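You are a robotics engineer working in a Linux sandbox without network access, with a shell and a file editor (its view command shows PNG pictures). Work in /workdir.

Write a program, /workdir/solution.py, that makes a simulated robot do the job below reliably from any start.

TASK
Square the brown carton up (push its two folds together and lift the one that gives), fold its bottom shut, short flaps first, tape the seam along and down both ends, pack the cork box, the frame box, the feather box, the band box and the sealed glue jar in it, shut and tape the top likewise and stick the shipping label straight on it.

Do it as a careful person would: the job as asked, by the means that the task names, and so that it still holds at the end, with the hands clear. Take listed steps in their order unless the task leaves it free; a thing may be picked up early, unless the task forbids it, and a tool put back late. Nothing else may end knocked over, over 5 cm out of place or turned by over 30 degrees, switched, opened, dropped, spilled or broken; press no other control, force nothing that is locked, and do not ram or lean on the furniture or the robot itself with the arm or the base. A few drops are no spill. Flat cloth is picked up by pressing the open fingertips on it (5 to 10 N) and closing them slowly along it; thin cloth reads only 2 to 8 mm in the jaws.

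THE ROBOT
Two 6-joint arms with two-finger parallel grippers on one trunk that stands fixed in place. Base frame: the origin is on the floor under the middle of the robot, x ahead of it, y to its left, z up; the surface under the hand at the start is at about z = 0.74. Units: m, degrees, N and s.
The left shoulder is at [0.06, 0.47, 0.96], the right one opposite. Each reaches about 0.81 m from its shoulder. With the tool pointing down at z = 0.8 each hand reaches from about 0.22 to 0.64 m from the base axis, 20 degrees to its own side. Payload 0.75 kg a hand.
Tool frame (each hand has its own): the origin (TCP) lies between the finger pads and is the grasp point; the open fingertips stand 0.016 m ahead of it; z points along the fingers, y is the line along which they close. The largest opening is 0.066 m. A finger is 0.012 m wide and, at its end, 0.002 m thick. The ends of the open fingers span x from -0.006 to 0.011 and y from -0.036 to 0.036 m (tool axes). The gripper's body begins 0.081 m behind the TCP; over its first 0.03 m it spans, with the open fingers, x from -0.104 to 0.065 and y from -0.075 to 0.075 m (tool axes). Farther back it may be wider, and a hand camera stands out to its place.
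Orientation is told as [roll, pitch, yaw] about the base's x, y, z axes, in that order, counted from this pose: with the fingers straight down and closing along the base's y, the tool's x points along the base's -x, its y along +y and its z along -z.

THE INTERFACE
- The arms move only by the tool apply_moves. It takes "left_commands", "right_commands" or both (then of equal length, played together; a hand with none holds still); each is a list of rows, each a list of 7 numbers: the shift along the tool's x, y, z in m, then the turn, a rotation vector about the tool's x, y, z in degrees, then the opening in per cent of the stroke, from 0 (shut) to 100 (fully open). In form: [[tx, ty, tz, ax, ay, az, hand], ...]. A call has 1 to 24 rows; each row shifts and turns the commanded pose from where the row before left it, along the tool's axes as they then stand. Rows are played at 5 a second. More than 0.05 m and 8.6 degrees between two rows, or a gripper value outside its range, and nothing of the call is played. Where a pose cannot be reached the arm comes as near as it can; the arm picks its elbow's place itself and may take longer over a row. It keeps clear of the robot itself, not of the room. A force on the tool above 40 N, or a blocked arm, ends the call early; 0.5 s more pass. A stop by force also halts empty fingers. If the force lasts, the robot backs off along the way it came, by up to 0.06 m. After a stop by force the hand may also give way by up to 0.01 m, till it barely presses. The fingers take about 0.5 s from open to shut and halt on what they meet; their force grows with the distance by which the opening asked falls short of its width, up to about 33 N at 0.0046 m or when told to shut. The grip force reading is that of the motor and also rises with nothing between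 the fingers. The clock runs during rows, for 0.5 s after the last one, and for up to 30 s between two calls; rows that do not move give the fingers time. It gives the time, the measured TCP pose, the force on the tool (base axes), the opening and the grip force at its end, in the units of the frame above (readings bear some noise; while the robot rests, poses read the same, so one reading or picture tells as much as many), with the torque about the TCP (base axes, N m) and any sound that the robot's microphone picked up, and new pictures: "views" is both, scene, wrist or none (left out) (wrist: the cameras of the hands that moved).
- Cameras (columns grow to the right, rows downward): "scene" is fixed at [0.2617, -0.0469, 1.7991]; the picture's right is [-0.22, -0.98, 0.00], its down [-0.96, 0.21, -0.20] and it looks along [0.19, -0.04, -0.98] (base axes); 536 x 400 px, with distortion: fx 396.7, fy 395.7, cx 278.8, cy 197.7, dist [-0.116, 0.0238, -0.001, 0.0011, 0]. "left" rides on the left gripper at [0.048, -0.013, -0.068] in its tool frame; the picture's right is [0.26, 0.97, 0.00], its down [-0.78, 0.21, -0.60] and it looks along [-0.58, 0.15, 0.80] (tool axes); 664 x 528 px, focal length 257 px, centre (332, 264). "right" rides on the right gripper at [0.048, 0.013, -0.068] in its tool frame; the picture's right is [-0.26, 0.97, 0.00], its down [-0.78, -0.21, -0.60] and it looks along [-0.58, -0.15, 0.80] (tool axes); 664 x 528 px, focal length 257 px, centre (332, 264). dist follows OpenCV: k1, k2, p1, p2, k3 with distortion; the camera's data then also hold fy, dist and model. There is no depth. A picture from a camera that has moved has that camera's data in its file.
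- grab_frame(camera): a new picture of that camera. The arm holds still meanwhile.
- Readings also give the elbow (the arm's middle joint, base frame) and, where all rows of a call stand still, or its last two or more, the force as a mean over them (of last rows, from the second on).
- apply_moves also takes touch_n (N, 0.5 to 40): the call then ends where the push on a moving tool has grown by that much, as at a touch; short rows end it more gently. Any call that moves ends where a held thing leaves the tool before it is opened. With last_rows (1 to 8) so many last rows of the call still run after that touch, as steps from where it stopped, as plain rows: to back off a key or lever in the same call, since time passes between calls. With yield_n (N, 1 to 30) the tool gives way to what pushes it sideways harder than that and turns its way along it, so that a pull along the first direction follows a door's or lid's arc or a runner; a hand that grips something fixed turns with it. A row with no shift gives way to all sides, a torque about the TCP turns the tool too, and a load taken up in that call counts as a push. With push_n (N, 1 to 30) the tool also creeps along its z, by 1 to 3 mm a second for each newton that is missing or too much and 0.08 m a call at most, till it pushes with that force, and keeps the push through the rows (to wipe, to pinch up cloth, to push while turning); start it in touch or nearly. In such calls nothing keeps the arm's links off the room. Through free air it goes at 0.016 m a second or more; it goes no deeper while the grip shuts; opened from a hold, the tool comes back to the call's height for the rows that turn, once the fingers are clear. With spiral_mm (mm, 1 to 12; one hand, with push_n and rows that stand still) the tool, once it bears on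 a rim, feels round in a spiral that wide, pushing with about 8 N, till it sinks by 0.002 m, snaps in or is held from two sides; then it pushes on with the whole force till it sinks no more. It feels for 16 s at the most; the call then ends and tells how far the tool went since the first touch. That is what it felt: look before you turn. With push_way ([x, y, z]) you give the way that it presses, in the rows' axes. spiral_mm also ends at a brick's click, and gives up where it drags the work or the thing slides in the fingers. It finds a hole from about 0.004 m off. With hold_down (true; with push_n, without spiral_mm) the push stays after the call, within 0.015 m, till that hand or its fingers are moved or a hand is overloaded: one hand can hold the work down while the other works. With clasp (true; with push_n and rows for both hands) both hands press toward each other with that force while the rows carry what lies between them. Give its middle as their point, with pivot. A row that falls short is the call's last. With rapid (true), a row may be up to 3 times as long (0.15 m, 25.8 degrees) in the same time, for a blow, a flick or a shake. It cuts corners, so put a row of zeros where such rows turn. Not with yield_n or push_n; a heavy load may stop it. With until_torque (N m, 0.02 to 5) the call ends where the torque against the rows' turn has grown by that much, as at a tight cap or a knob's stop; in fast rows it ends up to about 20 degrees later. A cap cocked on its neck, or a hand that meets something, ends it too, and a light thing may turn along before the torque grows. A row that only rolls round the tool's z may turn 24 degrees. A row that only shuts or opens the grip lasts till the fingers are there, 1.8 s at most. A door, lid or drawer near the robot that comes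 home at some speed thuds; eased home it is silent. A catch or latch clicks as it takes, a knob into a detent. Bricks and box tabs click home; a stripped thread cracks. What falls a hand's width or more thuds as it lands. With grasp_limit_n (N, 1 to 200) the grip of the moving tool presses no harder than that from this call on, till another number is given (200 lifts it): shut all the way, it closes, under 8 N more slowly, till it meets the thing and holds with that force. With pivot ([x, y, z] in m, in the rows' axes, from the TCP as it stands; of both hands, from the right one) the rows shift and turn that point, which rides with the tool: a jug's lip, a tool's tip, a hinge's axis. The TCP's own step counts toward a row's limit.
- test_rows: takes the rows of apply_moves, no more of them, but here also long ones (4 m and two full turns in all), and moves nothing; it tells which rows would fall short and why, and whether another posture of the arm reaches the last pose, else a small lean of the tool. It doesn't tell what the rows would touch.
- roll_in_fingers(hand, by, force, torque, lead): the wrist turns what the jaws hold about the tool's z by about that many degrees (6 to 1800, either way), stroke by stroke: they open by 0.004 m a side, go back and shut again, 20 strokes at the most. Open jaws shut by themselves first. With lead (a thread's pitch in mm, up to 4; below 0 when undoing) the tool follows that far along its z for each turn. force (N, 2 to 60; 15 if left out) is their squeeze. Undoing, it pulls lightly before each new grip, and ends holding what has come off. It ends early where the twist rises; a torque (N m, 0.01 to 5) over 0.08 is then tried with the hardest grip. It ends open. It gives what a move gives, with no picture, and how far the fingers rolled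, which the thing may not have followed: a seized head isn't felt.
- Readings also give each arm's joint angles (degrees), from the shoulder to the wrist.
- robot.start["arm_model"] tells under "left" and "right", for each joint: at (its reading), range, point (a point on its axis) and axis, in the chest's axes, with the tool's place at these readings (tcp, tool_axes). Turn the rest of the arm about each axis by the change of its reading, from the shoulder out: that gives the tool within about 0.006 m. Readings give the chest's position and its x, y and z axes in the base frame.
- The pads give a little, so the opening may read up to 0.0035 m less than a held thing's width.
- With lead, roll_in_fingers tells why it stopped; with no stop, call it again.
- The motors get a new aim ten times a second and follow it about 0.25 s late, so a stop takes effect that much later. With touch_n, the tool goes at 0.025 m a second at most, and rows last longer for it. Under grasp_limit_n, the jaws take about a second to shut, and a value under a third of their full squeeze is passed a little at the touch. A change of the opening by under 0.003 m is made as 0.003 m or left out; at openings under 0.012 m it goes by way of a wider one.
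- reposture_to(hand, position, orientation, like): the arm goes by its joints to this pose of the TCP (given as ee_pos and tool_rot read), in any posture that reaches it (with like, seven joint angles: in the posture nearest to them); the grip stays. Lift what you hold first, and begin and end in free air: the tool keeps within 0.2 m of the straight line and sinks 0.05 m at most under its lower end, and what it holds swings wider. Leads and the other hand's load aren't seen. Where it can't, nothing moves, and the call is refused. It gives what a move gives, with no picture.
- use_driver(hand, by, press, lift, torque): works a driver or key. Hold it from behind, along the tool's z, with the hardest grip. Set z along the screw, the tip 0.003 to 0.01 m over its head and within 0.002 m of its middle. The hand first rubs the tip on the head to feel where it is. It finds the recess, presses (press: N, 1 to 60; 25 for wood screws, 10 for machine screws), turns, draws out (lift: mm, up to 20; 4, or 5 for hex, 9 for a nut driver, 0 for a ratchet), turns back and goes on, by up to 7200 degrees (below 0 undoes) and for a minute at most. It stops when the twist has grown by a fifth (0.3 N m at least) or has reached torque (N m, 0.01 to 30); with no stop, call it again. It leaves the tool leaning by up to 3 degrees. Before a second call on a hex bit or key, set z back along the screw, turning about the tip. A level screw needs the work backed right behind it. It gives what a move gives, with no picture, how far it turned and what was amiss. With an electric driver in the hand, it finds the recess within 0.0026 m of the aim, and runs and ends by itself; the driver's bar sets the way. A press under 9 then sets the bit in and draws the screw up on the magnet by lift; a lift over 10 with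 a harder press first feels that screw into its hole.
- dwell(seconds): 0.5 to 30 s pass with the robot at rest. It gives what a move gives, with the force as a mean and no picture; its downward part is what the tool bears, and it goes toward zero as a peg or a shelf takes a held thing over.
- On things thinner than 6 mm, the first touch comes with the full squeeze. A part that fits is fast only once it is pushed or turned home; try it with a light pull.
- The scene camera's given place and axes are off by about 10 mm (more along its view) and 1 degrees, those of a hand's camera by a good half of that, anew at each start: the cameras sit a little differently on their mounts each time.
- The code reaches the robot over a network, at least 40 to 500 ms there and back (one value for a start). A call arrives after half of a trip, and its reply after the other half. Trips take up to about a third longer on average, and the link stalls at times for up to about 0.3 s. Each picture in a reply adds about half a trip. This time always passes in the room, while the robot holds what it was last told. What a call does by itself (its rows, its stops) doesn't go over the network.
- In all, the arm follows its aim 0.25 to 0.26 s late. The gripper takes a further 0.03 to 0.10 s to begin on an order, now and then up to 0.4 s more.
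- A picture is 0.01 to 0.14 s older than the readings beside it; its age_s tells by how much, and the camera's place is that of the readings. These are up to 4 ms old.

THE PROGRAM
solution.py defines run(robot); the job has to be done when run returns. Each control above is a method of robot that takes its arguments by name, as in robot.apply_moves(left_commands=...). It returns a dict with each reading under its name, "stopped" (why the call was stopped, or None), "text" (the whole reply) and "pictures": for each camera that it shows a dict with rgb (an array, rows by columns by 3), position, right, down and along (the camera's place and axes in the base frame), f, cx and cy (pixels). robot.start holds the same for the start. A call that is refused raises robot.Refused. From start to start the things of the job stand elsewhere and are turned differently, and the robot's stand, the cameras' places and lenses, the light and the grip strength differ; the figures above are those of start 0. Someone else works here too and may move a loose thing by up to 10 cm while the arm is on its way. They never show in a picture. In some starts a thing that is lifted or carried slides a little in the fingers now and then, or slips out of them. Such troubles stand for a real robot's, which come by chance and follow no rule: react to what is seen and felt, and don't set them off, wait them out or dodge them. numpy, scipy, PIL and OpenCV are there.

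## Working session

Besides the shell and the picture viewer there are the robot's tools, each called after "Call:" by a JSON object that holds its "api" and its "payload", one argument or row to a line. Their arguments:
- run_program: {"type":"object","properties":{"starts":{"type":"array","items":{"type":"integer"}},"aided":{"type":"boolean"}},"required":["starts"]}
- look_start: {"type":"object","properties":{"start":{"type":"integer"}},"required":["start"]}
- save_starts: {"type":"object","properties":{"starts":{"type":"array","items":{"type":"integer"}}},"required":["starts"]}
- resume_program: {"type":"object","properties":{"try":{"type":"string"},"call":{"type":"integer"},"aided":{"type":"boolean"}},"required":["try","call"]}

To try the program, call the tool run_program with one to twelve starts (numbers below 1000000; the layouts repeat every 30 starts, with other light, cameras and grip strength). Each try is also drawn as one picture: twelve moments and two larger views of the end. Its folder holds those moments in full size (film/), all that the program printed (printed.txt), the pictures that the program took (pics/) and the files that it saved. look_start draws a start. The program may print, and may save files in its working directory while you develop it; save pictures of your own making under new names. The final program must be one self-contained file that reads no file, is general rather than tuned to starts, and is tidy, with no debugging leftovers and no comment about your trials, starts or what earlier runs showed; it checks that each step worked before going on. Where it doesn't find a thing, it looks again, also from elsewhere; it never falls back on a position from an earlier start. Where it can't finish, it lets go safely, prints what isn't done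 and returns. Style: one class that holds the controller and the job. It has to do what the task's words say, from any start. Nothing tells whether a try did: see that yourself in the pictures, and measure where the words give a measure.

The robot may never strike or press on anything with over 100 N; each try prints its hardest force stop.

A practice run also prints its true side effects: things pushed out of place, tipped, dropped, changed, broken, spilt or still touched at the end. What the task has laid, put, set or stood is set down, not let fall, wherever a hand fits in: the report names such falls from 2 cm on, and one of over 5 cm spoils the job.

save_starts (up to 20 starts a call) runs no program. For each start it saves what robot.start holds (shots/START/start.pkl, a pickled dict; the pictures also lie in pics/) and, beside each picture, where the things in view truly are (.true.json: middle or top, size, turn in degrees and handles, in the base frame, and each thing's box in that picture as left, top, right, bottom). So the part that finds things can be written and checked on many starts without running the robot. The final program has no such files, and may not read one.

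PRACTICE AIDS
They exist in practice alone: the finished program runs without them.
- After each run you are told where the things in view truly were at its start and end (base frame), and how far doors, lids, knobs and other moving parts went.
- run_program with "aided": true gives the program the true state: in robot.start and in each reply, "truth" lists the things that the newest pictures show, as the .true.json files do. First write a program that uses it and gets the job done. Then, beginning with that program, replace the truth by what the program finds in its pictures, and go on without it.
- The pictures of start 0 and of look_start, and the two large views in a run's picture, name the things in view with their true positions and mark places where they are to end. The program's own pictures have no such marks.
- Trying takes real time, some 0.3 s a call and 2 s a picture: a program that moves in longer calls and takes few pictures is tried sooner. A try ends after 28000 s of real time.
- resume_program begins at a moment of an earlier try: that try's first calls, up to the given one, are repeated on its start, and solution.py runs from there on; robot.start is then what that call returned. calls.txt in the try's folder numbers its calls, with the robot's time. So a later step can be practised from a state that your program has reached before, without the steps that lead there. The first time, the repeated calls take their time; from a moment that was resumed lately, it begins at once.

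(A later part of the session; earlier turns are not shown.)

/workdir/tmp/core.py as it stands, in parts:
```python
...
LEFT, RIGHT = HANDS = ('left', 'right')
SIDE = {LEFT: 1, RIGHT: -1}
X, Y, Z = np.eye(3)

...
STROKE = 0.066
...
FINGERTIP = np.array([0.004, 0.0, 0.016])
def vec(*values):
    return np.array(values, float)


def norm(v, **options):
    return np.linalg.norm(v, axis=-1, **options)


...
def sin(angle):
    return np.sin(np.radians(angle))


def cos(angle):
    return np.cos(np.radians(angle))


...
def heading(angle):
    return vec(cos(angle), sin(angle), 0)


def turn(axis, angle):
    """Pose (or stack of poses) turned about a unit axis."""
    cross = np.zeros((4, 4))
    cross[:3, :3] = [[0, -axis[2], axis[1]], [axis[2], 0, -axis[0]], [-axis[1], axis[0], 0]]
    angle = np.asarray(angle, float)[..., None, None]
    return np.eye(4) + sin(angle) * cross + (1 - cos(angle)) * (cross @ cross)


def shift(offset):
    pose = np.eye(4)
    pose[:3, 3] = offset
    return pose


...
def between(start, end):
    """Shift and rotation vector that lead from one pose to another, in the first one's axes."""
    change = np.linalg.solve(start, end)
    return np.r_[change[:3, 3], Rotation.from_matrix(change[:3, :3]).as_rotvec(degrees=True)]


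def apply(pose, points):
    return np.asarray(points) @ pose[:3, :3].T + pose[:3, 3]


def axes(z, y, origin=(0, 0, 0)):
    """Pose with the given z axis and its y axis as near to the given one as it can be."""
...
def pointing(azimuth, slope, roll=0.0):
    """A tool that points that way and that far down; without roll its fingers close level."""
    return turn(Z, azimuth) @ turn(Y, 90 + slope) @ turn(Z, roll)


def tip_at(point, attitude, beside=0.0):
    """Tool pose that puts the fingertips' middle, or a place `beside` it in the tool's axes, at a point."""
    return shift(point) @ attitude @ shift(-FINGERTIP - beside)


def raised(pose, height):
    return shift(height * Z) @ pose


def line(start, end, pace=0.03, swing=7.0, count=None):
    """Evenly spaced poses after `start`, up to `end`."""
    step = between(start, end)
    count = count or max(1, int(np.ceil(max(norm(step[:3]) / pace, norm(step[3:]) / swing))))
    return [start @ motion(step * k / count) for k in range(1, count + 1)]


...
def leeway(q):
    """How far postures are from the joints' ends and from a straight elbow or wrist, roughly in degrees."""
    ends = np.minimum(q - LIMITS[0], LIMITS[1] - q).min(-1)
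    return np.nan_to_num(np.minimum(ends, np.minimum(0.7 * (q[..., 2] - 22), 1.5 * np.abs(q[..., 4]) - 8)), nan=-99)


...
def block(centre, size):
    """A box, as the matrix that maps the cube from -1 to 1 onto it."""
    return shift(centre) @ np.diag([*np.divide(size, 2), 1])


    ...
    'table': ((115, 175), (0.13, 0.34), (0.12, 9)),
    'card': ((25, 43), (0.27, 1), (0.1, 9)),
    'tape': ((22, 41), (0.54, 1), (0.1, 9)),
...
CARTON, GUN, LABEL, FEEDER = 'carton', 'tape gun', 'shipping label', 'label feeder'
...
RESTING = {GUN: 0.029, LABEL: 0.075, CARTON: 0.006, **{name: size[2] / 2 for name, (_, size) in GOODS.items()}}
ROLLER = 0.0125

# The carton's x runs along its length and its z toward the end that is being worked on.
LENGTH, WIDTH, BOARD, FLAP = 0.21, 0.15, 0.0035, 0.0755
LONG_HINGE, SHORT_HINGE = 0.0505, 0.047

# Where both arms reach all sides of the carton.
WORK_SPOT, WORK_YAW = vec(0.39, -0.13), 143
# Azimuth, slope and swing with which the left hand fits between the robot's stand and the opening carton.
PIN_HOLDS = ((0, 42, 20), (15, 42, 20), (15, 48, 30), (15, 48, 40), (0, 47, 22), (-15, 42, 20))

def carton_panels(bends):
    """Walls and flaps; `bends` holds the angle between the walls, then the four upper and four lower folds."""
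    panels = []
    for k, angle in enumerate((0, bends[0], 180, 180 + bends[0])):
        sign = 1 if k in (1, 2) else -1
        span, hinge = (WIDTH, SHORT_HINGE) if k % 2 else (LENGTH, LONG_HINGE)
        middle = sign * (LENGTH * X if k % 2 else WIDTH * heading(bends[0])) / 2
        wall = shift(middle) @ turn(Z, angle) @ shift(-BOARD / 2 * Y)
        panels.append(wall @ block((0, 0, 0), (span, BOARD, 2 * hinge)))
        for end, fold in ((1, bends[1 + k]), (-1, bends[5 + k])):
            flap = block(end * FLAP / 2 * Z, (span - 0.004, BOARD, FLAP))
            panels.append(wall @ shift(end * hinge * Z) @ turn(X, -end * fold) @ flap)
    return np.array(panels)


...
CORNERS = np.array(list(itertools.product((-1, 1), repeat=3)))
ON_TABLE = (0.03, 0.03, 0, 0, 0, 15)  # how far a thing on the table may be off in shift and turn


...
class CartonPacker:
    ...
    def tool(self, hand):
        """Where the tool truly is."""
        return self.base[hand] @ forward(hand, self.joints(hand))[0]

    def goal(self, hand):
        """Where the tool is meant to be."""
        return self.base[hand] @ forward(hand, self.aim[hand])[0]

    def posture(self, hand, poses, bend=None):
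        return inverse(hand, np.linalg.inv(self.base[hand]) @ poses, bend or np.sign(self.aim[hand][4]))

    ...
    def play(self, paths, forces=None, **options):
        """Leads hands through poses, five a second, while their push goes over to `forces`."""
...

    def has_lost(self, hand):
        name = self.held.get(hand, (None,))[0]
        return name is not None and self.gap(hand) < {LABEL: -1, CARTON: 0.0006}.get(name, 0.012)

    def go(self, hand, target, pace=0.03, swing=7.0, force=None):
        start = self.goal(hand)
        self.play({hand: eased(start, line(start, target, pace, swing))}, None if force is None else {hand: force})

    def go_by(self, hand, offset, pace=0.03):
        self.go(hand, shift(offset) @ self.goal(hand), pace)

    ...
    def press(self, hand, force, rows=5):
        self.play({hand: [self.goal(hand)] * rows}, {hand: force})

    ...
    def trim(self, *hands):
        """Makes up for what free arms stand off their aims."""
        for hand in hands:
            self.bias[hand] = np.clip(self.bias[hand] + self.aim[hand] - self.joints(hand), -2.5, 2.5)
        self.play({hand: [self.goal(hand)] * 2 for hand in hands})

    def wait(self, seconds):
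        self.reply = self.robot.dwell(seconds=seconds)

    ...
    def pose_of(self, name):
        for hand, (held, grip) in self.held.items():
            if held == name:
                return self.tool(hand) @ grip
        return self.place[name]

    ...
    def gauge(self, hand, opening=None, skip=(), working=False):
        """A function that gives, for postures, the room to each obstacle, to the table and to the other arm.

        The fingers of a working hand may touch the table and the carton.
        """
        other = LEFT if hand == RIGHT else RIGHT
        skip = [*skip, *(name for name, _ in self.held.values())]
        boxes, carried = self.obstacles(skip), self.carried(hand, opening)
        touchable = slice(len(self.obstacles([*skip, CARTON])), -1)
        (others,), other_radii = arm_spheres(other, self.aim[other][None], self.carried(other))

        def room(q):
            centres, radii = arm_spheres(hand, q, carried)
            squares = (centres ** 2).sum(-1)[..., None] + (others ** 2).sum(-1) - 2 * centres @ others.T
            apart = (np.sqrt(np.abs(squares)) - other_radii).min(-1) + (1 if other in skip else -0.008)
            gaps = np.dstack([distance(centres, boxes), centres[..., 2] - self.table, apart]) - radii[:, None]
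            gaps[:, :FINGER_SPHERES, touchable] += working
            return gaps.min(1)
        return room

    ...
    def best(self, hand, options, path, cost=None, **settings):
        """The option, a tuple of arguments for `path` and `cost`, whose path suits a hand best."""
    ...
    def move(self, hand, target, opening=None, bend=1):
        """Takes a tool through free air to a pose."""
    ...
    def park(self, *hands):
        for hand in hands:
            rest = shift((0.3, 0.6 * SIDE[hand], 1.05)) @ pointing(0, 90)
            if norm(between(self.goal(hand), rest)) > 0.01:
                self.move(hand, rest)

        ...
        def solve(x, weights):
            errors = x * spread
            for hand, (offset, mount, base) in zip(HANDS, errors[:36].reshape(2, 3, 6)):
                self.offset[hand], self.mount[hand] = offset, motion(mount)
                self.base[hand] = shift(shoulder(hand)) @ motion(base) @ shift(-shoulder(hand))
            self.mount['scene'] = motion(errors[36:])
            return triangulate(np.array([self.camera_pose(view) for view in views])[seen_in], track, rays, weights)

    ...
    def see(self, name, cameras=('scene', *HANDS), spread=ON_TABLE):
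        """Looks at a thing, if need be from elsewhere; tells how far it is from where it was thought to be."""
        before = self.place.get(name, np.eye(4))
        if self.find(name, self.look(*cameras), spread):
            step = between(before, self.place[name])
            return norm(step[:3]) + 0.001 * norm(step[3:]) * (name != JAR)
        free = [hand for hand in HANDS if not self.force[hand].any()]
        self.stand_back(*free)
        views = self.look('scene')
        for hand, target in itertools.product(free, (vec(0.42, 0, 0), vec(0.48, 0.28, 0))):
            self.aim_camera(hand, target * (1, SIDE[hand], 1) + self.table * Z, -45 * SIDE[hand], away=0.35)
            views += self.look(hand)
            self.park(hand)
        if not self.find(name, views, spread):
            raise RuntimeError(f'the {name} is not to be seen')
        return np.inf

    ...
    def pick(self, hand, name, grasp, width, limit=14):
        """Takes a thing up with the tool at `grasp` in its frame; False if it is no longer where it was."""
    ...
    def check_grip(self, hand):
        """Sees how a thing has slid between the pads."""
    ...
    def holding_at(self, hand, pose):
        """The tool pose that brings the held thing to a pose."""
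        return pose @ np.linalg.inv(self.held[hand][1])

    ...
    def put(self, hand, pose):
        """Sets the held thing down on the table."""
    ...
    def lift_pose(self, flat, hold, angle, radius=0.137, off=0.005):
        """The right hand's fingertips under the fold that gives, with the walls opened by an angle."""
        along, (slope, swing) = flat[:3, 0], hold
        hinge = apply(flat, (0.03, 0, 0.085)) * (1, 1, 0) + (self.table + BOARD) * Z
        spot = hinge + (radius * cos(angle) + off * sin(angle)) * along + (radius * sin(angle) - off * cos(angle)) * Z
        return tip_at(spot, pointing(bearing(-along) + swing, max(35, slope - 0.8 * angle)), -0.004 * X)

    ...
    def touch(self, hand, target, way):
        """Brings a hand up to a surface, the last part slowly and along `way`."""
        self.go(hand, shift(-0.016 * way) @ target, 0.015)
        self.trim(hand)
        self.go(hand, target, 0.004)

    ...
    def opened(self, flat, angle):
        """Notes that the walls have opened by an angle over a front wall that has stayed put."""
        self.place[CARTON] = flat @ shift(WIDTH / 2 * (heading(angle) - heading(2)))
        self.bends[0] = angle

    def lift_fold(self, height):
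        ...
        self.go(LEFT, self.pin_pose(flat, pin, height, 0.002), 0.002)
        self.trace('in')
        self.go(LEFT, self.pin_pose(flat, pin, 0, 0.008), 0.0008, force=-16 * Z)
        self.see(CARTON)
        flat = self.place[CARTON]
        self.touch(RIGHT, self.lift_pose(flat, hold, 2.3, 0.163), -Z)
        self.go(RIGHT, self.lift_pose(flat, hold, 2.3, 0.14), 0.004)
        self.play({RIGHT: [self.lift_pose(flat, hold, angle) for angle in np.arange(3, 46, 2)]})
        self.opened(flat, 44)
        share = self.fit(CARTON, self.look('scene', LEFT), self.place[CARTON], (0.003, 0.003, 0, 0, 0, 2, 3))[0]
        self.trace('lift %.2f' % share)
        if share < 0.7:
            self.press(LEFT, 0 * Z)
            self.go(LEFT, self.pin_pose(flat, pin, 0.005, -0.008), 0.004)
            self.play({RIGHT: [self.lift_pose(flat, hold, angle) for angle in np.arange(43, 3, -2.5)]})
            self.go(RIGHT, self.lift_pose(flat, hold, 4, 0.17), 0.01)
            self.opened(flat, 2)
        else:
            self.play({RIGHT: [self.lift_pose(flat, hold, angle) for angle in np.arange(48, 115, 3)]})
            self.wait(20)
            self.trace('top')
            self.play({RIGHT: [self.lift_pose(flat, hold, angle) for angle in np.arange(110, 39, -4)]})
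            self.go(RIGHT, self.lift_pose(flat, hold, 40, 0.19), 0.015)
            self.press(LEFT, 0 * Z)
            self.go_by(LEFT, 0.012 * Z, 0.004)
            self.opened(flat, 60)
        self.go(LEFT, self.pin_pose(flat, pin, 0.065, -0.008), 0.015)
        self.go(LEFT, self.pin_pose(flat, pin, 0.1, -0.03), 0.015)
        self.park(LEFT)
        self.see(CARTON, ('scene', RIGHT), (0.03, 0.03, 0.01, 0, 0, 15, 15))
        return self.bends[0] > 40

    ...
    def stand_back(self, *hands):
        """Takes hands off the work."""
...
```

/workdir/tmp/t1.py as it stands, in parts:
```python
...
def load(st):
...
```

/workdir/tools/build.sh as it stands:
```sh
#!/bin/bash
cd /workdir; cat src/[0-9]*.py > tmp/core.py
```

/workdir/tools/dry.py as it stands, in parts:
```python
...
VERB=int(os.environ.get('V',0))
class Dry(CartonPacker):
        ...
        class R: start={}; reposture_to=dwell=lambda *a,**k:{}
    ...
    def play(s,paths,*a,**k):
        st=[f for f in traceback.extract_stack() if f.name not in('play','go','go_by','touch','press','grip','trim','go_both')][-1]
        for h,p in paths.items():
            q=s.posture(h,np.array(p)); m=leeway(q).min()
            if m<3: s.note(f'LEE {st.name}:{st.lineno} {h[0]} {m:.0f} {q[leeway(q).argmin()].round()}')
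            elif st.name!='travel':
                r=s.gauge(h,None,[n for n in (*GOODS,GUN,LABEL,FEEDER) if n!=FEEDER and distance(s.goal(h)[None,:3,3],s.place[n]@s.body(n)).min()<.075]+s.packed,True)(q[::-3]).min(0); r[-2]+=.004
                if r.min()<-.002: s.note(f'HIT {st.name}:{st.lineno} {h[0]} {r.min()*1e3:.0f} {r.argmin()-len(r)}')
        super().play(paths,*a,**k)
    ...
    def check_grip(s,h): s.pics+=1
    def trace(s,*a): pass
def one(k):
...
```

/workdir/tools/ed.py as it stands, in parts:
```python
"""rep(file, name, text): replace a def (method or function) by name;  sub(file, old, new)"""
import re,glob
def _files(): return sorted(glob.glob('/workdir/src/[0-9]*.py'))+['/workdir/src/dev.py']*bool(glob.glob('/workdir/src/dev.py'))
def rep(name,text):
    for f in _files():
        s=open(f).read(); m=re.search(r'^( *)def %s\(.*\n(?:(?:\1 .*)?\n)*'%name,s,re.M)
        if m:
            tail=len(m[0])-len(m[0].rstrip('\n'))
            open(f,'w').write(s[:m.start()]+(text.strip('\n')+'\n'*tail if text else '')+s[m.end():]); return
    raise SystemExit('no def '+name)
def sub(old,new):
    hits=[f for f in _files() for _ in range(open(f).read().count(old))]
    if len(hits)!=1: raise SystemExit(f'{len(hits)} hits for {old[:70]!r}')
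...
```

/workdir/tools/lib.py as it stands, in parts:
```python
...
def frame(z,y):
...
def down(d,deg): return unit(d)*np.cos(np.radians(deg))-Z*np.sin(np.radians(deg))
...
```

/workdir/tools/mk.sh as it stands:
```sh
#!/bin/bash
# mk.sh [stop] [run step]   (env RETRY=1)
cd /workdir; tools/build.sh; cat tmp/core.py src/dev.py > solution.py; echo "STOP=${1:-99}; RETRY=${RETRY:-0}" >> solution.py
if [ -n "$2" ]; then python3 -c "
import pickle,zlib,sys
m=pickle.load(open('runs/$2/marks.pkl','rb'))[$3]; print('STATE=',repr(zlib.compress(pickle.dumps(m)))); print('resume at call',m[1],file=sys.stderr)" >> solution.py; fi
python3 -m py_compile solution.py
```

```bash
cd /workdir; python3 - <<'EOF'
import sys; sys.path.insert(0,'tools')
from ed import *
rep('carton_panels','''
def wall_frame(skew, k):
    """The middle of a wall, with x along it and y inward; `skew` is the angle between the walls."""
    middle = (1 if k in (1, 2) else -1) * (LENGTH * X if k % 2 else WIDTH * heading(skew)) / 2
    return shift(middle) @ turn(Z, 180 * (k // 2) + skew * (k % 2)) @ shift(-BOARD / 2 * Y)


def flap_frame(skew, k, fold, end=1):
    """The middle of a flap's hinge, turned inward with the flap."""
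    return wall_frame(skew, k) @ shift(end * (SHORT_HINGE if k % 2 else LONG_HINGE) * Z) @ turn(X, -end * fold)


def carton_panels(bends):
    """Walls and flaps; `bends` holds the angle between the walls, then the four upper and four lower folds."""
    panels = []
    for k, (span, hinge) in enumerate([(LENGTH, LONG_HINGE), (WIDTH, SHORT_HINGE)] * 2):
        panels.append(wall_frame(bends[0], k) @ block((0, 0, 0), (span, BOARD, 2 * hinge)))
        for end, fold in ((1, bends[1 + k]), (-1, bends[5 + k])):
            panels.append(flap_frame(bends[0], k, fold, end) @ block(end * FLAP / 2 * Z, (span - 0.004, BOARD, FLAP)))
    return np.array(panels)


def edge_grasp(along, lean, roll, depth=0.03, tilt=0.0):
    """The tool on a flap's free edge, in the flap's frame; it leans along the flap and tilts outward from it."""
    return tip_at((along, 0, FLAP - depth), turn(X, tilt) @ turn(Y, 180 + lean) @ turn(Z, roll))
''')
sub("""LONG_HINGE, SHORT_HINGE = 0.0505, 0.047
""","""LONG_HINGE, SHORT_HINGE = 0.0505, 0.047
END, FACE = LENGTH / 2 + BOARD, LONG_HINGE + BOARD / 2
# The flaps that each hand works on.
LONG_FLAP, SHORT_FLAP = {LEFT: 0, RIGHT: 2}, {LEFT: 1, RIGHT: 3}
""")
sub("""ON_TABLE = (0.03, 0.03, 0, 0, 0, 15)  # how far a thing on the table may be off in shift and turn
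""","""# How far a thing may be from where it is thought to be: shift, turn, then the carton's bends.
ON_TABLE = (0.03, 0.03, 0, 0, 0, 15)
LYING = (0.03, 0.03, 0.01, 0, 0, 15, 15, *[3] * 8)
STANDING = (0.03, 0.03, 0.001, 0, 0, 10, 3, *[8] * 4)
HANGING = (0.02, 0.02, 0.01, 4, 4, 8, 15, *[3] * 8)
""")
sub("'card': ((25, 43)","'card': ((25, 52)")
sub("""            self.play({RIGHT: [self.lift_pose(flat, hold, angle) for angle in np.arange(48, 115, 3)]})
            self.wait(20)
            self.trace('top')
            self.play({RIGHT: [self.lift_pose(flat, hold, angle) for angle in np.arange(110, 39, -4)]})
            self.go(RIGHT, self.lift_pose(flat, hold, 40, 0.19), 0.015)
""","""            arc = [self.lift_pose(flat, hold, angle, 0.148 - angle / 4000) for angle in np.arange(48, 112, 3)]
            self.play({RIGHT: arc})
            self.wait(10)
            self.trace('top')
            self.play({RIGHT: arc[::-1]})
            self.go(RIGHT, self.lift_pose(flat, hold, 25, 0.19), 0.01)
""")
sub("self.opened(flat, 60)","self.opened(flat, 45)")
sub("(0.03, 0.03, 0.01, 0, 0, 15, 15))\n        return self.bends[0] > 40","LYING)\n        return self.bends[0] > 25")
sub("(0.003, 0.003, 0, 0, 0, 2, 3))[0]","(0.01, 0.01, 0, 0, 0, 4, 0.3))[0]")
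sub("self.opened(flat, 44)","self.opened(flat, 42)")
EOF
cat > src/72_stand.py <<'EOF'

    # ------------------------------------------------------------------ handling the open carton

    def flap(self, k, fold=None):
        """The frame of one of the flaps at the end that is being worked on."""
        return self.place[CARTON] @ flap_frame(self.bends[0], k, self.bends[1 + k] if fold is None else fold)

    def standing(self, spot=WORK_SPOT, yaw=WORK_YAW):
        """The carton's pose when it stands at a spot, on its lower flaps' edges or on its shut bottom."""
        return shift((*spot, self.table + (FACE if self.bends[5] > 45 else LONG_HINGE + FLAP))) @ turn(Z, yaw)

    def take_flap(self, hand, grasp, spread):
        """Shuts a hand on its long flap."""
        k = LONG_FLAP[hand]
        for _ in range(4):
            self.move(hand, self.flap(k) @ raised(grasp, FLAP + 0.035 - grasp[2, 3]), 0.045)
            if self.see(CARTON, ('scene', hand), spread) < 0.02:
                self.go(hand, self.flap(k) @ grasp, 0.01)
                self.trim(hand)
                self.grip(hand, 0)
                if self.clamped(hand):
                    return
                self.leave_flap(hand)
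        raise RuntimeError(f'the {hand} hand does not get hold of the flap')

    def leave_flap(self, hand):
        self.held.pop(hand, None)
        self.grip(hand, 0.045)
        self.go_by(hand, 0.05 * self.flap(LONG_FLAP[hand])[:3, 2], 0.015)

    def stand_up(self, along, leans):
        """Takes the lying carton by its upper flap and holds it upright over the work spot; gives the grasp."""
        def stages():
            lying = self.place[CARTON]
            middle = vec(*(lying[:2, 3] + WORK_SPOT) / 2, self.standing()[2, 3] + 0.07)
            return raised(lying, 0.06), axes(Z, np.cross(Z, lying[:3, 0]), middle), raised(self.standing(), 0.06)

        def path(lean, roll, tilt):
            return [*(self.flap(2) @ edge_grasp(along, lean, roll, depth, tilt) for depth in (-0.02, 0.03)),
                    *(pose @ straight @ edge_grasp(along, lean, roll)
                      for a, b in zip(stages(), stages()[1:]) for pose in (a, *line(a, b, count=4)))]

        straight = flap_frame(self.bends[0], 2, 0)
        lean, roll, tilt = self.best(RIGHT, itertools.product(leans, (0, 180), (0, 10, 20, 30)), path,
                                     lambda lean, roll, tilt: 0.1 * abs(lean - leans[0]) + 0.15 * tilt,
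                                     opening=0.045, skip=[CARTON])
        self.take_flap(RIGHT, edge_grasp(along, lean, roll, tilt=tilt), LYING)
        grasp = edge_grasp(along, lean, roll)
        lifted, upright, over = stages()
        self.held[RIGHT] = CARTON, np.linalg.inv(straight @ grasp)
        self.go(RIGHT, self.holding_at(RIGHT, lifted), 0.01, 3)
        self.go(RIGHT, self.holding_at(RIGHT, upright), 0.012, 4)
        self.move(RIGHT, self.holding_at(RIGHT, over))
        self.go(RIGHT, self.holding_at(RIGHT, raised(over, -0.045)), 0.01)
        self.trim(RIGHT)
        self.place[CARTON] = self.pose_of(CARTON)
        del self.held[RIGHT]
        if not self.clamped(RIGHT):
            raise RuntimeError('the carton slipped out of the fingers')
        return grasp

    def work_flaps(self, pose, grasps, states):
        """Leads the long flaps through states, each the angle between the walls and the flaps' fold."""
        self.play({hand: [pose @ flap_frame(skew, LONG_FLAP[hand], fold) @ grasp for skew, fold in states]
                   for hand, grasp in grasps.items()})

    def second_grasp(self, along, pose, states):
        """The left hand's grasp with which it can follow its flap through states."""
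        def path(lean, roll):
            return [raised(self.flap(0) @ edge_grasp(along, lean, roll), 0.05),
                    *(pose @ flap_frame(skew, 0, fold) @ edge_grasp(along, lean, roll) for skew, fold in states)]

        return edge_grasp(along, *self.best(LEFT, itertools.product((30, 40, 50, 60), (0, 180)), path,
                                            lambda lean, roll: 0.05 * lean, opening=0.045, skip=[CARTON]))

    def square_walls(self):
        """Stands the carton bottom up and folds its corners the other way, so far that they spring back square."""
        grasps = {RIGHT: self.stand_up(0.075, (0, 10, -10, -20))}
        pose, peak = raised(self.standing(), 0.015), 152
        for _ in range(4):
            grasps[LEFT] = self.second_grasp(0.075, pose, [(self.bends[0], 0), (90, 0), (peak, 0)])
            self.take_flap(LEFT, grasps[LEFT], HANGING)
            self.work_flaps(pose, grasps, np.linspace((self.bends[0], 0), (peak, 0), 24))
            self.wait(10)
            self.trace('peak')
            self.work_flaps(pose, grasps, np.linspace((peak, 0), (90, 0), 18))
            self.place[CARTON], self.bends[0] = pose, 90
            self.leave_flap(LEFT)
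            self.see(CARTON, spread=HANGING)
            miss = 90 - self.bends[0]
            if abs(miss) < 4:
                break
            peak = np.clip(peak + 1.6 * miss, 20, 172) if miss * (peak - 90) > 0 else 90 + 15 * np.sign(miss)
        self.go(RIGHT, self.standing() @ flap_frame(90, 2, 0) @ grasps[RIGHT], 0.004)
        self.place[CARTON] = self.standing()
        self.leave_flap(RIGHT)
        self.see(CARTON, spread=STANDING)
        if abs(self.bends[0] - 90) > 7:
            raise RuntimeError('the carton does not stay square')

    def shift_carton(self, spot=WORK_SPOT, yaw=WORK_YAW, within=0.02):
        """Draws the standing carton to a place by its near flap, unless it is there."""
        target = self.standing(spot, yaw)
        for _ in range(4):
            step = between(self.place[CARTON], target)
            if norm(step[:3]) < within and norm(step[3:]) < 300 * within:
                return
            self.park(LEFT)
            local = flap_frame(self.bends[0], 2, self.bends[3])
            grasp = edge_grasp(0, *self.best(
                RIGHT, itertools.product((0, 20, 40, -20), (0, 180)),
                lambda *hold: [pose @ local @ edge_grasp(0, *hold, depth) for pose, depth in
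                               ((self.place[CARTON], -0.02), (self.place[CARTON], 0.04), (target, 0.04))],
                lambda lean, roll: 0.1 * abs(lean - 20), opening=0.045, skip=[CARTON]), 0.04)
            self.take_flap(RIGHT, grasp, STANDING)
            grip = np.linalg.solve(self.place[CARTON], self.goal(RIGHT))
            self.play({RIGHT: [raised(pose @ grip, 0.006) for pose in line(self.place[CARTON], target, 0.008, 3)]})
            self.go(RIGHT, target @ grip, 0.003)
            self.place[CARTON] = target
            self.leave_flap(RIGHT)
            self.see(CARTON, ('scene', RIGHT), STANDING)
        raise RuntimeError('the carton does not come to its place')
EOF
cat > src/74_shut.py <<'EOF'

    # ------------------------------------------------------------------ folding an end shut

    def on_flap(self, k, fold, radius, attitude, along=0.0, beside=0.0):
        """Fingertips on the outside of a flap; the attitude is in the carton's frame."""
        spot = apply(flap_frame(self.bends[0], k, fold), (along, -BOARD / 2, radius))
        return self.place[CARTON] @ tip_at(spot, attitude, beside)

    def push_short_flap(self, hand):
        """One hand folds its short flap in while the other one backs the opposite wall."""
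        def pushing(hand, fold, radius, slope):
            attitude = pointing(90 + 90 * SIDE[hand], slope)
            return self.on_flap(SHORT_FLAP[hand], fold, radius, attitude, 0, 0.005 * np.clip((slope - fold) / 20, -1, 1) * X)

        other, k = OTHER[hand], SHORT_FLAP[hand]
        start = min(self.bends[1 + k], 40) - 25
        self.move(other, pushing(other, 0, -0.012, 40) @ shift(-0.03 * Z), 0.05)
        self.move(hand, pushing(hand, start, 0.058, 45), 0.05)
        if self.see(CARTON, spread=STANDING) > 0.012:
            return
        self.go(other, pushing(other, 0, -0.012, 40), 0.005)
        arc = [pushing(hand, fold, 0.058, max(45, fold / 2)) for fold in np.arange(start, 121, 5)]
        self.play({hand: arc + arc[-1:] * 5})
        self.trace('short')
        self.play({hand: [*arc[:-16:-2], raised(arc[-15], 0.02), raised(arc[-15], 0.04)]})
        self.go(other, self.goal(other) @ shift(-0.03 * Z))
        self.bends[1 + k] = 60
        self.see(CARTON, spread=STANDING)

    def crease_short_flap(self, k, opening):
        """The right hand pinches a short flap to its wall, so that it springs back no higher than level."""
        def path(lean, roll):
            stages = ((0.055, 0.065, 10), (0.052, 0, 3), (0.048, -0.03, 0))
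            return [self.flap(k, 0) @ tip_at((0.08 * sin(-lean) - 0.008 * cos(roll), inner - STROKE / 2, height),
                                             turn(X, tilt) @ turn(Y, 180 + lean) @ turn(Z, roll + 180))
                    for inner, height, tilt in stages]

        before, self.bends[1 + k] = self.bends[1 + k], 120
        hold = self.best(RIGHT, itertools.product((10, -10, 18, -18), (0, 180)), path, opening=STROKE)
        self.bends[1 + k] = before
        self.move(RIGHT, path(*hold)[0], STROKE)
        if self.see(CARTON, ('scene', RIGHT), STANDING) > 0.012:
            return
        above, level, deep = path(*hold)
        self.play({RIGHT: line(self.goal(RIGHT), level, 0.008) + line(level, deep, 0.006)})
        for gap in np.linspace(STROKE, opening, 4)[1:]:
            self.opening[RIGHT] = gap
            self.go(RIGHT, shift((gap / 2 - 0.018) * self.flap(k, 0)[:3, 1]) @ deep, 0.003)
        self.wait(5)
        self.trace('pinch')
        self.opening[RIGHT] = 0.05
        self.play({RIGHT: line(self.goal(RIGHT), deep, 0.008) + line(deep, level, 0.008) + line(level, above, 0.015)})
        self.bends[1 + k] = 88
        self.see(CARTON, ('scene', RIGHT), STANDING)

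    def fold_short_flaps(self):
        self.see(CARTON, ('scene', RIGHT), STANDING)
        for hand in (LEFT, RIGHT) * 3:
            if self.bends[1 + SHORT_FLAP[hand]] < 45:
                self.shift_carton()
                self.push_short_flap(hand)
        self.park(LEFT)
        for opening, k in itertools.product((0.018, 0.014, 0.012), (3, 1)):
            if 45 < self.bends[1 + k] < 84:
                self.crease_short_flap(k, opening)
        if self.bends[[2, 4]].min() < 80:
            raise RuntimeError('the short flaps do not stay down')

    def fold_long_flaps(self):
        """Each hand folds a long flap while the other one steadies the carton; the left one then holds both down."""
        def left(fold, radius, along, side, outer=0):
            return self.on_flap(0, fold, radius, pointing(180, 57, 90 - 90 * side), along, outer * side * STROKE / 2 * Y)

        def right(fold, radius, side):
            return self.on_flap(2, fold, radius, pointing(-90, 52, 90 * side), 0, side * STROKE / 2 * Y)

        for _ in range(4):
            self.shift_carton()
            far, near = self.bends[1], self.bends[3] - 20
            a, = self.best(LEFT, zip((1, -1)), lambda side: [left(far, 0.11, 0, side), left(90, 0.044, 0.055, side, 1)],
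                           skip=(CARTON, RIGHT))
            b, = self.best(RIGHT, zip((1, -1)), lambda side: [right(near, 0.062, side), right(90, 0.052, side)],
                           skip=(CARTON, LEFT))
            self.move(RIGHT, right(near, 0.062, b), STROKE)
            self.move(LEFT, left(far, 0.11, 0, a), 0.045)
            if self.see(CARTON, spread=STANDING) < 0.01:
                break
        self.go(LEFT, left(self.bends[1], 0.05, 0, a), 0.015)
        self.go(LEFT, left(0, 0.03, 0, a), 0.006)
        self.grip(LEFT, 0)
        self.play({RIGHT: [right(fold, np.interp(fold, (30, 90), (0.062, 0.052)), b)
                           for fold in np.linspace(near, 90, 24)]})
        self.press(RIGHT, -10 * Z - 3 * self.place[CARTON][:3, 1])
        self.trace('near')
        self.grip(LEFT, 0.026)
        self.go(LEFT, left(0, 0.05, 0.055, a), 0.015)
        self.opening[LEFT] = STROKE
        self.go(LEFT, left(-5, 0.062, 0.055, a, 1), 0.01)
        self.play({LEFT: [left(fold, np.interp(fold, (40, 90), (0.062, 0.044)), 0.055, a, 1)
                          for fold in np.linspace(-5, 90, 22)]})
        self.press(LEFT, -18 * Z)
        self.bends[1:5] = 90
        self.press(RIGHT, 0 * Z)
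        self.go_by(RIGHT, 0.05 * (Z + self.place[CARTON][:3, 1]))
        self.see(CARTON, spread=STANDING)
        if self.tool(LEFT)[2, 3] - self.goal(LEFT)[2, 3] > 0.008:
            raise RuntimeError('the long flaps do not go down')
        self.bends[1:5] = 90

    # ------------------------------------------------------------------ taping

    def roller_at(self, along, height, lean):
        """The tool pose that has the roller over the seam, at a height above the shut end."""
        gun = shift((along, 0, FACE + height)) @ turn(Y, 90 + lean) @ turn(X, -90)
        return self.holding_at(RIGHT, self.place[CARTON] @ gun)

    def hold_edge(self):
        """The left hand bears on the carton's far edge, clear of the seam."""
        def pose(azimuth, slope):
            return self.place[CARTON] @ tip_at((0, -0.066, FACE), pointing(azimuth, slope))

        target = pose(*self.best(LEFT, itertools.product((125, 140, 110), (45, 55)), lambda *hold: [pose(*hold)],
                                 lambda azimuth, slope: 0.2 * (abs(azimuth - 125) + slope), opening=0))
        self.move(LEFT, raised(target, 0.025), 0)
        self.go(LEFT, target, 0.005)
        self.press(LEFT, -20 * Z)

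    def lay_tape(self):
        """Rolls one strip up the far end wall, along the seam and down the near end wall, and cuts it."""
        wall = END + ROLLER
        self.move(RIGHT, self.roller_at(-wall - 0.025, 0.03, -5))
        self.check_grip(RIGHT)
        self.see(CARTON)
        along, across = self.place[CARTON][:3, :2].T
        self.touch(RIGHT, self.roller_at(-wall, -0.035, -15), along)
        self.trace('wall', GUN)
        self.press(RIGHT, 12 * along, 12)
        self.go(RIGHT, self.roller_at(-wall, -0.002, -15), 0.003)
        self.go(RIGHT, self.roller_at(-wall, 0.004, -15), 0.0015, force=0 * Z)
        for place in ((-wall, 0.025, 0), (-0.097, 0.022, 6), (-0.097, ROLLER, 6)):
            self.go(RIGHT, self.roller_at(*place), 0.004)
        self.press(RIGHT, -16 * Z)
        self.go(RIGHT, self.roller_at(-0.04, ROLLER, 6), 0.005)
        self.trace('top', GUN)
        self.press(LEFT, 0 * Z)
        self.go_by(LEFT, 0.03 * (Z + along))
        self.go_by(LEFT, -0.2 * across)
        self.go(RIGHT, self.roller_at(0.08, ROLLER, 10), 0.006)
        self.hold_edge()
        self.trace('edge')
        self.go(RIGHT, self.roller_at(0.101, ROLLER, 10), 0.003, force=-9 * Z)
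        self.press(RIGHT, 0 * Z)
        self.play({RIGHT: [self.roller_at(*place) for place in
                           np.linspace((0.101, ROLLER + 0.002, 10), (wall + 0.012, ROLLER + 0.005, 72), 15)]})
        self.go(RIGHT, self.roller_at(wall + 0.008, -0.007, 72), 0.004)
        self.trim(RIGHT)
        self.go(RIGHT, self.roller_at(wall, -0.008, 72), 0.003)
        self.press(RIGHT, -10 * along, 10)
        self.trace('near', GUN)
        self.go(RIGHT, self.roller_at(wall, -0.058, 72), 0.003)
        self.press(RIGHT, -3 * along)
        self.sounds = ''
        for lean in range(64, 25, -6):
            if 'snap' not in self.sounds:
                self.go(RIGHT, self.roller_at(wall, -0.058, lean), swing=3)
        self.go(RIGHT, shift(0.03 * along) @ self.goal(RIGHT), 0.015, force=0 * Z)
        self.go_by(RIGHT, 0.08 * Z)

    def seal(self):
        """Folds the long flaps down and tapes the seam."""
        self.fold_long_flaps()
        if not any(self.pick(RIGHT, GUN, GUN_GRASP, 0.022, 200) for _ in range(5)):
            raise RuntimeError('the tape gun cannot be picked up')
        home = self.place[GUN]
        self.lay_tape()
        self.stand_back(LEFT)
        self.put(RIGHT, home)
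        self.see(CARTON, ('scene',))
EOF
python3 - <<'EOF'
import sys; sys.path.insert(0,'tools')
from ed import *
sub("ROLLER = 0.0125\n","ROLLER = 0.0125\nGUN_GRASP = shift((-0.186, 0.0315, -0.009)) @ pointing(0, 50, 180)\n")
sub("SIDE = {LEFT: 1, RIGHT: -1}\n","SIDE, OTHER = {LEFT: 1, RIGHT: -1}, {LEFT: RIGHT, RIGHT: LEFT}\n")
sub("        other = LEFT if hand == RIGHT else RIGHT\n","        other = OTHER[hand]\n")
sub("    def has_lost(self, hand):","""    def clamped(self, hand):
        \"\"\"Whether a hand that is told to shut has something between its fingers.\"\"\"
        return self.opening[hand] == 0 and self.gap(hand) > 0.0006

    def has_lost(self, hand):""")
sub("if not self.force[hand].any()]","if not (self.force[hand].any() or self.clamped(hand))]")
EOF
cat > src/90_run.py <<'EOF'

    def steps(self):
        return [('find the things', self.survey), ('open the carton', self.open_carton),
                ('square the carton up', self.square_walls), ('fold the short bottom flaps', self.fold_short_flaps),
                ('shut and tape the bottom', self.seal)]
EOF
sed -i 's/    def trace(s,\*a): pass/    def trace(s,*a): pass\n    def best(s,h,o,*a,**k):\n        r=super().best(h,o,*a,**k)\n        if VERB: s.out.append(str(r).replace(" ",""))\n        return r/' tools/dry.py
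python3 - <<'EOF'
import pickle,sys; sys.path.insert(0,'/workdir/tmp')
from core import *
for k in range(30):
    f=f'/workdir/tmp/dry/{k}_2.pkl'; d=pickle.load(open(f,'rb')); d['place'][CARTON]=d['place'][CARTON]@shift(.075*(heading(40)-heading(d['bends'][0]))); d['bends'][0]=40; pickle.dump(d,open(f,'wb'))
EOF
tools/build.sh; V=1 W=500 python3 tools/dry.py 2 4 0 1 7 3
```

```text
0 0s c52 p24 (0.44,-0.20,-100) ERR RuntimeError('the right hand has no room to work') square_walls:1371 stand_up:1337 best:37 best:705
1 0s c71 p31 (0.43,-0.25,-110) ERR RuntimeError('the right hand has no room to work') square_walls:1371 stand_up:1337 best:37 best:705
7 3s c166 p66 (0.39,-0.13,143) (-20,0,20) HIT stand_up:1344 r -14 -2 HIT stand_up:1345 r -3 -2 (60,180) HIT push_short_flap:1438 l -15 -10 HIT push_short_flap:1440 l -13 -10 LEE travel:758 r 2 [  17.   56.   25.   42.  121. -110.] LEE push_short_flap:1438 r 2 [  17.   56.   25.   42.  121. -110.] (-10,180) (10,0) (-1,) (1,) r:tap HIT lay_tape:1550 r -3 -5 HIT lay_tape:1552 r -3 -5 HIT lay_tape:1553 r -3 -5 HIT lay_tape:1554 r -3 -4 HIT lay_tape:1556 r -3 -13 HIT lay_tape:1557 r -3 -13 HIT lay_ta
3 5s c199 p80 (0.39,-0.13,143) (-10,0,20) HIT stand_up:1344 r -14 -2 HIT stand_up:1345 r -3 -2 (60,180) HIT push_short_flap:1438 l -15 -10 HIT push_short_flap:1440 l -13 -10 LEE travel:758 r 2 [  17.   56.   25.   42.  121. -110.] LEE push_short_flap:1438 r 2 [  17.   56.   25.   42.  121. -110.] (-10,180) (10,0) (-1,) (1,) r:tap HIT lay_tape:1550 r -3 -5 HIT lay_tape:1552 r -3 -5 HIT lay_tape:1553 r -3 -5 HIT lay_tape:1554 r -3 -4 HIT lay_tape:1556 r -3 -13 HIT lay_tape:1557 r -3 -13 HIT lay_ta
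```

```bash
cd /workdir; python3 - <<'EOF'
import sys; sys.path.insert(0,'tools')
from ed import *
sub("def raised(pose, height):",'''def tip_on(point, attitude, way):
    """Tool pose in which the shut fingertips, coming along `way`, just touch a point."""
    return tip_at(point, attitude, np.clip(4 * way @ attitude[:3, :3], -1, 1) * (0.005, 0.002, 0))


def raised(pose, height):''')
rep('push_short_flap','''
    def push_short_flap(self, hand):
        """One hand folds its short flap in while the other one backs the opposite wall."""
        def on(hand, fold, radius, swing, slope):
            frame = flap_frame(self.bends[0], SHORT_FLAP[hand], fold)
            attitude = pointing(90 + 90 * SIDE[hand] + swing, max(slope, fold / 2))
            return self.place[CARTON] @ tip_on(apply(frame, (0, -BOARD / 2, radius)), attitude, frame[:3, 1])

        def backing(*hold):
            pose = on(other, 0, -0.012, *hold)
            return [shift(-0.025 * self.flap(SHORT_FLAP[other], 0)[:3, 1]) @ pose, pose]

        def arc(*hold):
            return [on(hand, fold, 0.058, *hold) for fold in np.arange(self.bends[1 + k] - 25, 121, 5)]

        def awkward(swing, slope):
            return 0.1 * abs(swing) + 0.1 * abs(slope - 45)

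        other, k = OTHER[hand], SHORT_FLAP[hand]
        holds = list(itertools.product((0, -15, -30, 15), (35, 45, 55)))
        back = self.best(other, holds, backing, awkward, opening=0, skip=[hand])
        push = self.best(hand, holds, arc, awkward, opening=0, skip=[CARTON, other])
        self.move(other, backing(*back)[0], 0)
        self.move(hand, arc(*push)[0], 0)
        if self.see(CARTON, spread=STANDING) > 0.012:
            return
        self.go(other, backing(*back)[1], 0.005)
        path = arc(*push)
        self.play({hand: path + path[-1:] * 5})
        self.trace('short')
        self.play({hand: [*path[:-16:-2], raised(path[-15], 0.02), raised(path[-15], 0.04)]})
        self.go(other, backing(*back)[0])
        self.bends[1 + k] = 60
        self.see(CARTON, spread=STANDING)
''')
s=open('tools/dry.py').read()
s=s.replace("if r.min()<-.002:","if h in s.held or st.name=='push_short_flap': r[-14:-1]+=1\n                if r.min()<-.002:")
s=s.replace("""        r=super().best(h,o,*a,**k)
""","""        o=list(o)
        if VERB>1 and traceback.extract_stack()[-2].name==os.environ.get('FN'):
            room=s.gauge(h,k.get('opening'),k.get('skip',()),True); R=[]
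            for x in o:
                q=s.posture(h,np.array(a[0](*x)),k.get('bend',1)); l=leeway(q); g=room(np.nan_to_num(q)); i,j=np.unravel_index(g.argmin(),g.shape)
                R.append((-min(l.min(),1e3*g.min())+99*(np.abs(np.diff(q,axis=0,prepend=q[:1])).max()>150),f'{x} lee {l.min():.0f}@{l.argmin()} {q[l.argmin()].round()} room {g.min()*1e3:.0f}@{i} box {j},{j-g.shape[1]}'))
            for r in sorted(R)[:int(os.environ.get('TOP',4))]: print(h,r[1])
        r=super().best(h,o,*a,**k)
""")
open('tools/dry.py','w').write(s)
EOF
tools/build.sh; FN=stand_up V=2 W=500 python3 tools/dry.py 2 4 0 1 7
```

```text
right (0, 0, 30) lee 9@6 [ 38.  38.  35.  -0. 107. -42.] room -7@0 box 0,-46
right (-10, 0, 30) lee 21@7 [ 35.  28.  52.   7.  92. -44.] room -9@0 box 0,-46
right (-20, 0, 30) lee 30@6 [ 32.  22.  65.  15.  80. -49.] room -12@0 box 0,-46
right (0, 0, 10) lee 9@6 [ 38.  38.  35.  -0. 107. -42.] room -20@0 box 0,-46
0 1s c52 p24 (0.44,-0.20,-100) ERR RuntimeError('the right hand has no room to work') square_walls:1376 stand_up:1342 best:45 best:710
1 1s c71 p31 (0.43,-0.25,-110) ERR RuntimeError('the right hand has no room to work') square_walls:1376 stand_up:1342 best:45 best:710
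7 7s c164 p66 (0.39,-0.13,143) (-20,0,20) (60,180) (0,55) (0,45) (0,45) (-15,45) (-10,180) (10,0) (-1,) (1,) r:tap (125,45)
```

```bash
cd /workdir; python3 - <<'EOF'
import sys; sys.path.insert(0,'tools')
from ed import *
sub('''    return tip_at((along, 0, FLAP - depth), turn(X, tilt) @ turn(Y, 180 + lean) @ turn(Z, roll))
''','''    return tip_at((along, 0, FLAP - depth), turn(X, tilt) @ turn(Y, 180 + lean) @ turn(Z, roll))


def before_edge(grasp):
    """Where the tool waits before it takes a flap."""
    tip = apply(grasp, FINGERTIP)
    return shift((tip[0], 0, FLAP + 0.016)) @ turn(X, 57 * grasp[1, 2]) @ shift(-tip) @ grasp
''')
sub("self.flap(k) @ raised(grasp, FLAP + 0.035 - grasp[2, 3]), 0.045)","self.flap(k) @ before_edge(grasp), 0.045)")
sub("""            return [*(self.flap(2) @ edge_grasp(along, lean, roll, depth, tilt) for depth in (-0.02, 0.03)),
""","""            grasp = edge_grasp(along, lean, roll, tilt=tilt)
            return [self.flap(2) @ before_edge(grasp), self.flap(2) @ grasp,
""")
sub("(0, 10, 20, 30)), path","(0, 8, 16, 22)), path")
sub("return [raised(self.flap(0) @ edge_grasp(along, lean, roll), 0.05),","return [self.flap(0) @ before_edge(edge_grasp(along, lean, roll)),")
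sub("lambda lean, roll: 0.05 * lean, opening=0.045, skip=[CARTON]))","lambda lean, roll: 0.05 * lean, opening=0.045, skip=[CARTON, RIGHT]))")
EOF
tools/build.sh; V=1 W=500 python3 tools/dry.py 2 4 | sed 's/(0.39,-0.13,143)//; s/(0,55) (0,45) (0,45) (-15,45) (-10,180) (10,0) (-1,) (1,)/../; s/r:tap (125,45)/../; s/ c[0-9]* p[0-9]*//' | awk '{printf "%s | ", $0}'; tools/mk.sh 4 075_start0 2
```

```text
0 7s  (-10,0,22) (40,0) .. .. | 1 7s  (0,0,22) (40,0) .. .. | 2 6s  (0,0,22) (40,0) .. .. | 3 9s  (-10,0,16) (40,0) .. .. | 4 6s  (-20,0,16) (40,0) HIT take_flap:1322 l -17 -1 .. .. | 5 7s  (-20,0,16) (40,0) HIT take_flap:1322 l -17 -1 .. .. | 6 5s  (0,0,22) (40,0) .. .. | 7 4s  (-20,0,16) (40,0) HIT take_flap:1322 l -17 -1 .. .. | 8 7s  (0,0,22) (40,0) .. .. | 9 5s  (-20,0,16) (40,0) HIT take_flap:1322 l -17 -1 .. .. | 10 6s  (-10,0,22) (40,0) .. .. | 11 4s  (-20,0,16) (40,0) HIT take_flap:1322 l -17 -1 .. .. | 12 7s  (-10,0,22) (40,0) .. .. | 13 5s  (-10,0,22) (40,0) .. .. | 14 6s  (-10,0,22) (40,0) .. .. | 15 7s  (-10,0,16) (40,0) .. .. | 16 6s  (-10,0,22) (40,0) .. .. | 17 5s  (-20,0,16) (40,0) HIT take_flap:1322 l -17 -1 .. .. | 18 5s  (-10,0,22) (40,0) .. .. | 19 5s  (-20,0,22) (40,0) HIT take_flap:1322 l -17 -1 .. .. | 20 6s  (-10,0,22) (40,0) .. .. | 21 6s  (0,0,22) (40,0) .. .. | 22 6s  (0,0,22) (40,0) .. .. | 23 7s  (0,0,22) (40,0) .. .. | 24 6s  (-10,0,16) (40,0) .. .. | 25 7s  (-10,0,22) (40,0) .. .. | 26 8s  (-10,0,16) (40,0) .. .. | 27 6s  (0,0,22) (40,0) .. .. | 28 8s  (-10,0,22) (40,0) .. HIT pick:1031 r -7 -31 HIT pick:1032 r -7 -31 HIT pick:1035 r -7 -31 HIT pick:1036 r -7 -31 HIT pick:1037 r -7 -31 HIT pick:1043 r -7 -31 .. HIT put:1072 r -7 -31 HIT put:1073 r -7 -31 HIT put:1074 r -7 -31 HIT let_go:1065 r -7 -31 HIT put:1077 r -7 -31 | 29 5s  (-10,0,22)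 (40,0) .. .. | Traceback (most recent call last):
  File "<string>", line 3, in <module>
    m=pickle.load(open('runs/075_start0/marks.pkl','rb'))[2]; print('STATE=',repr(zlib.compress(pickle.dumps(m)))); print('resume at call',m[1],file=sys.stderr)
      ~~~~~~~~~~~~~~~~~~~~~~~~~~~~~~~~~~~~~~~~~~~~~~~~~~~^^^
KeyError: 2
```

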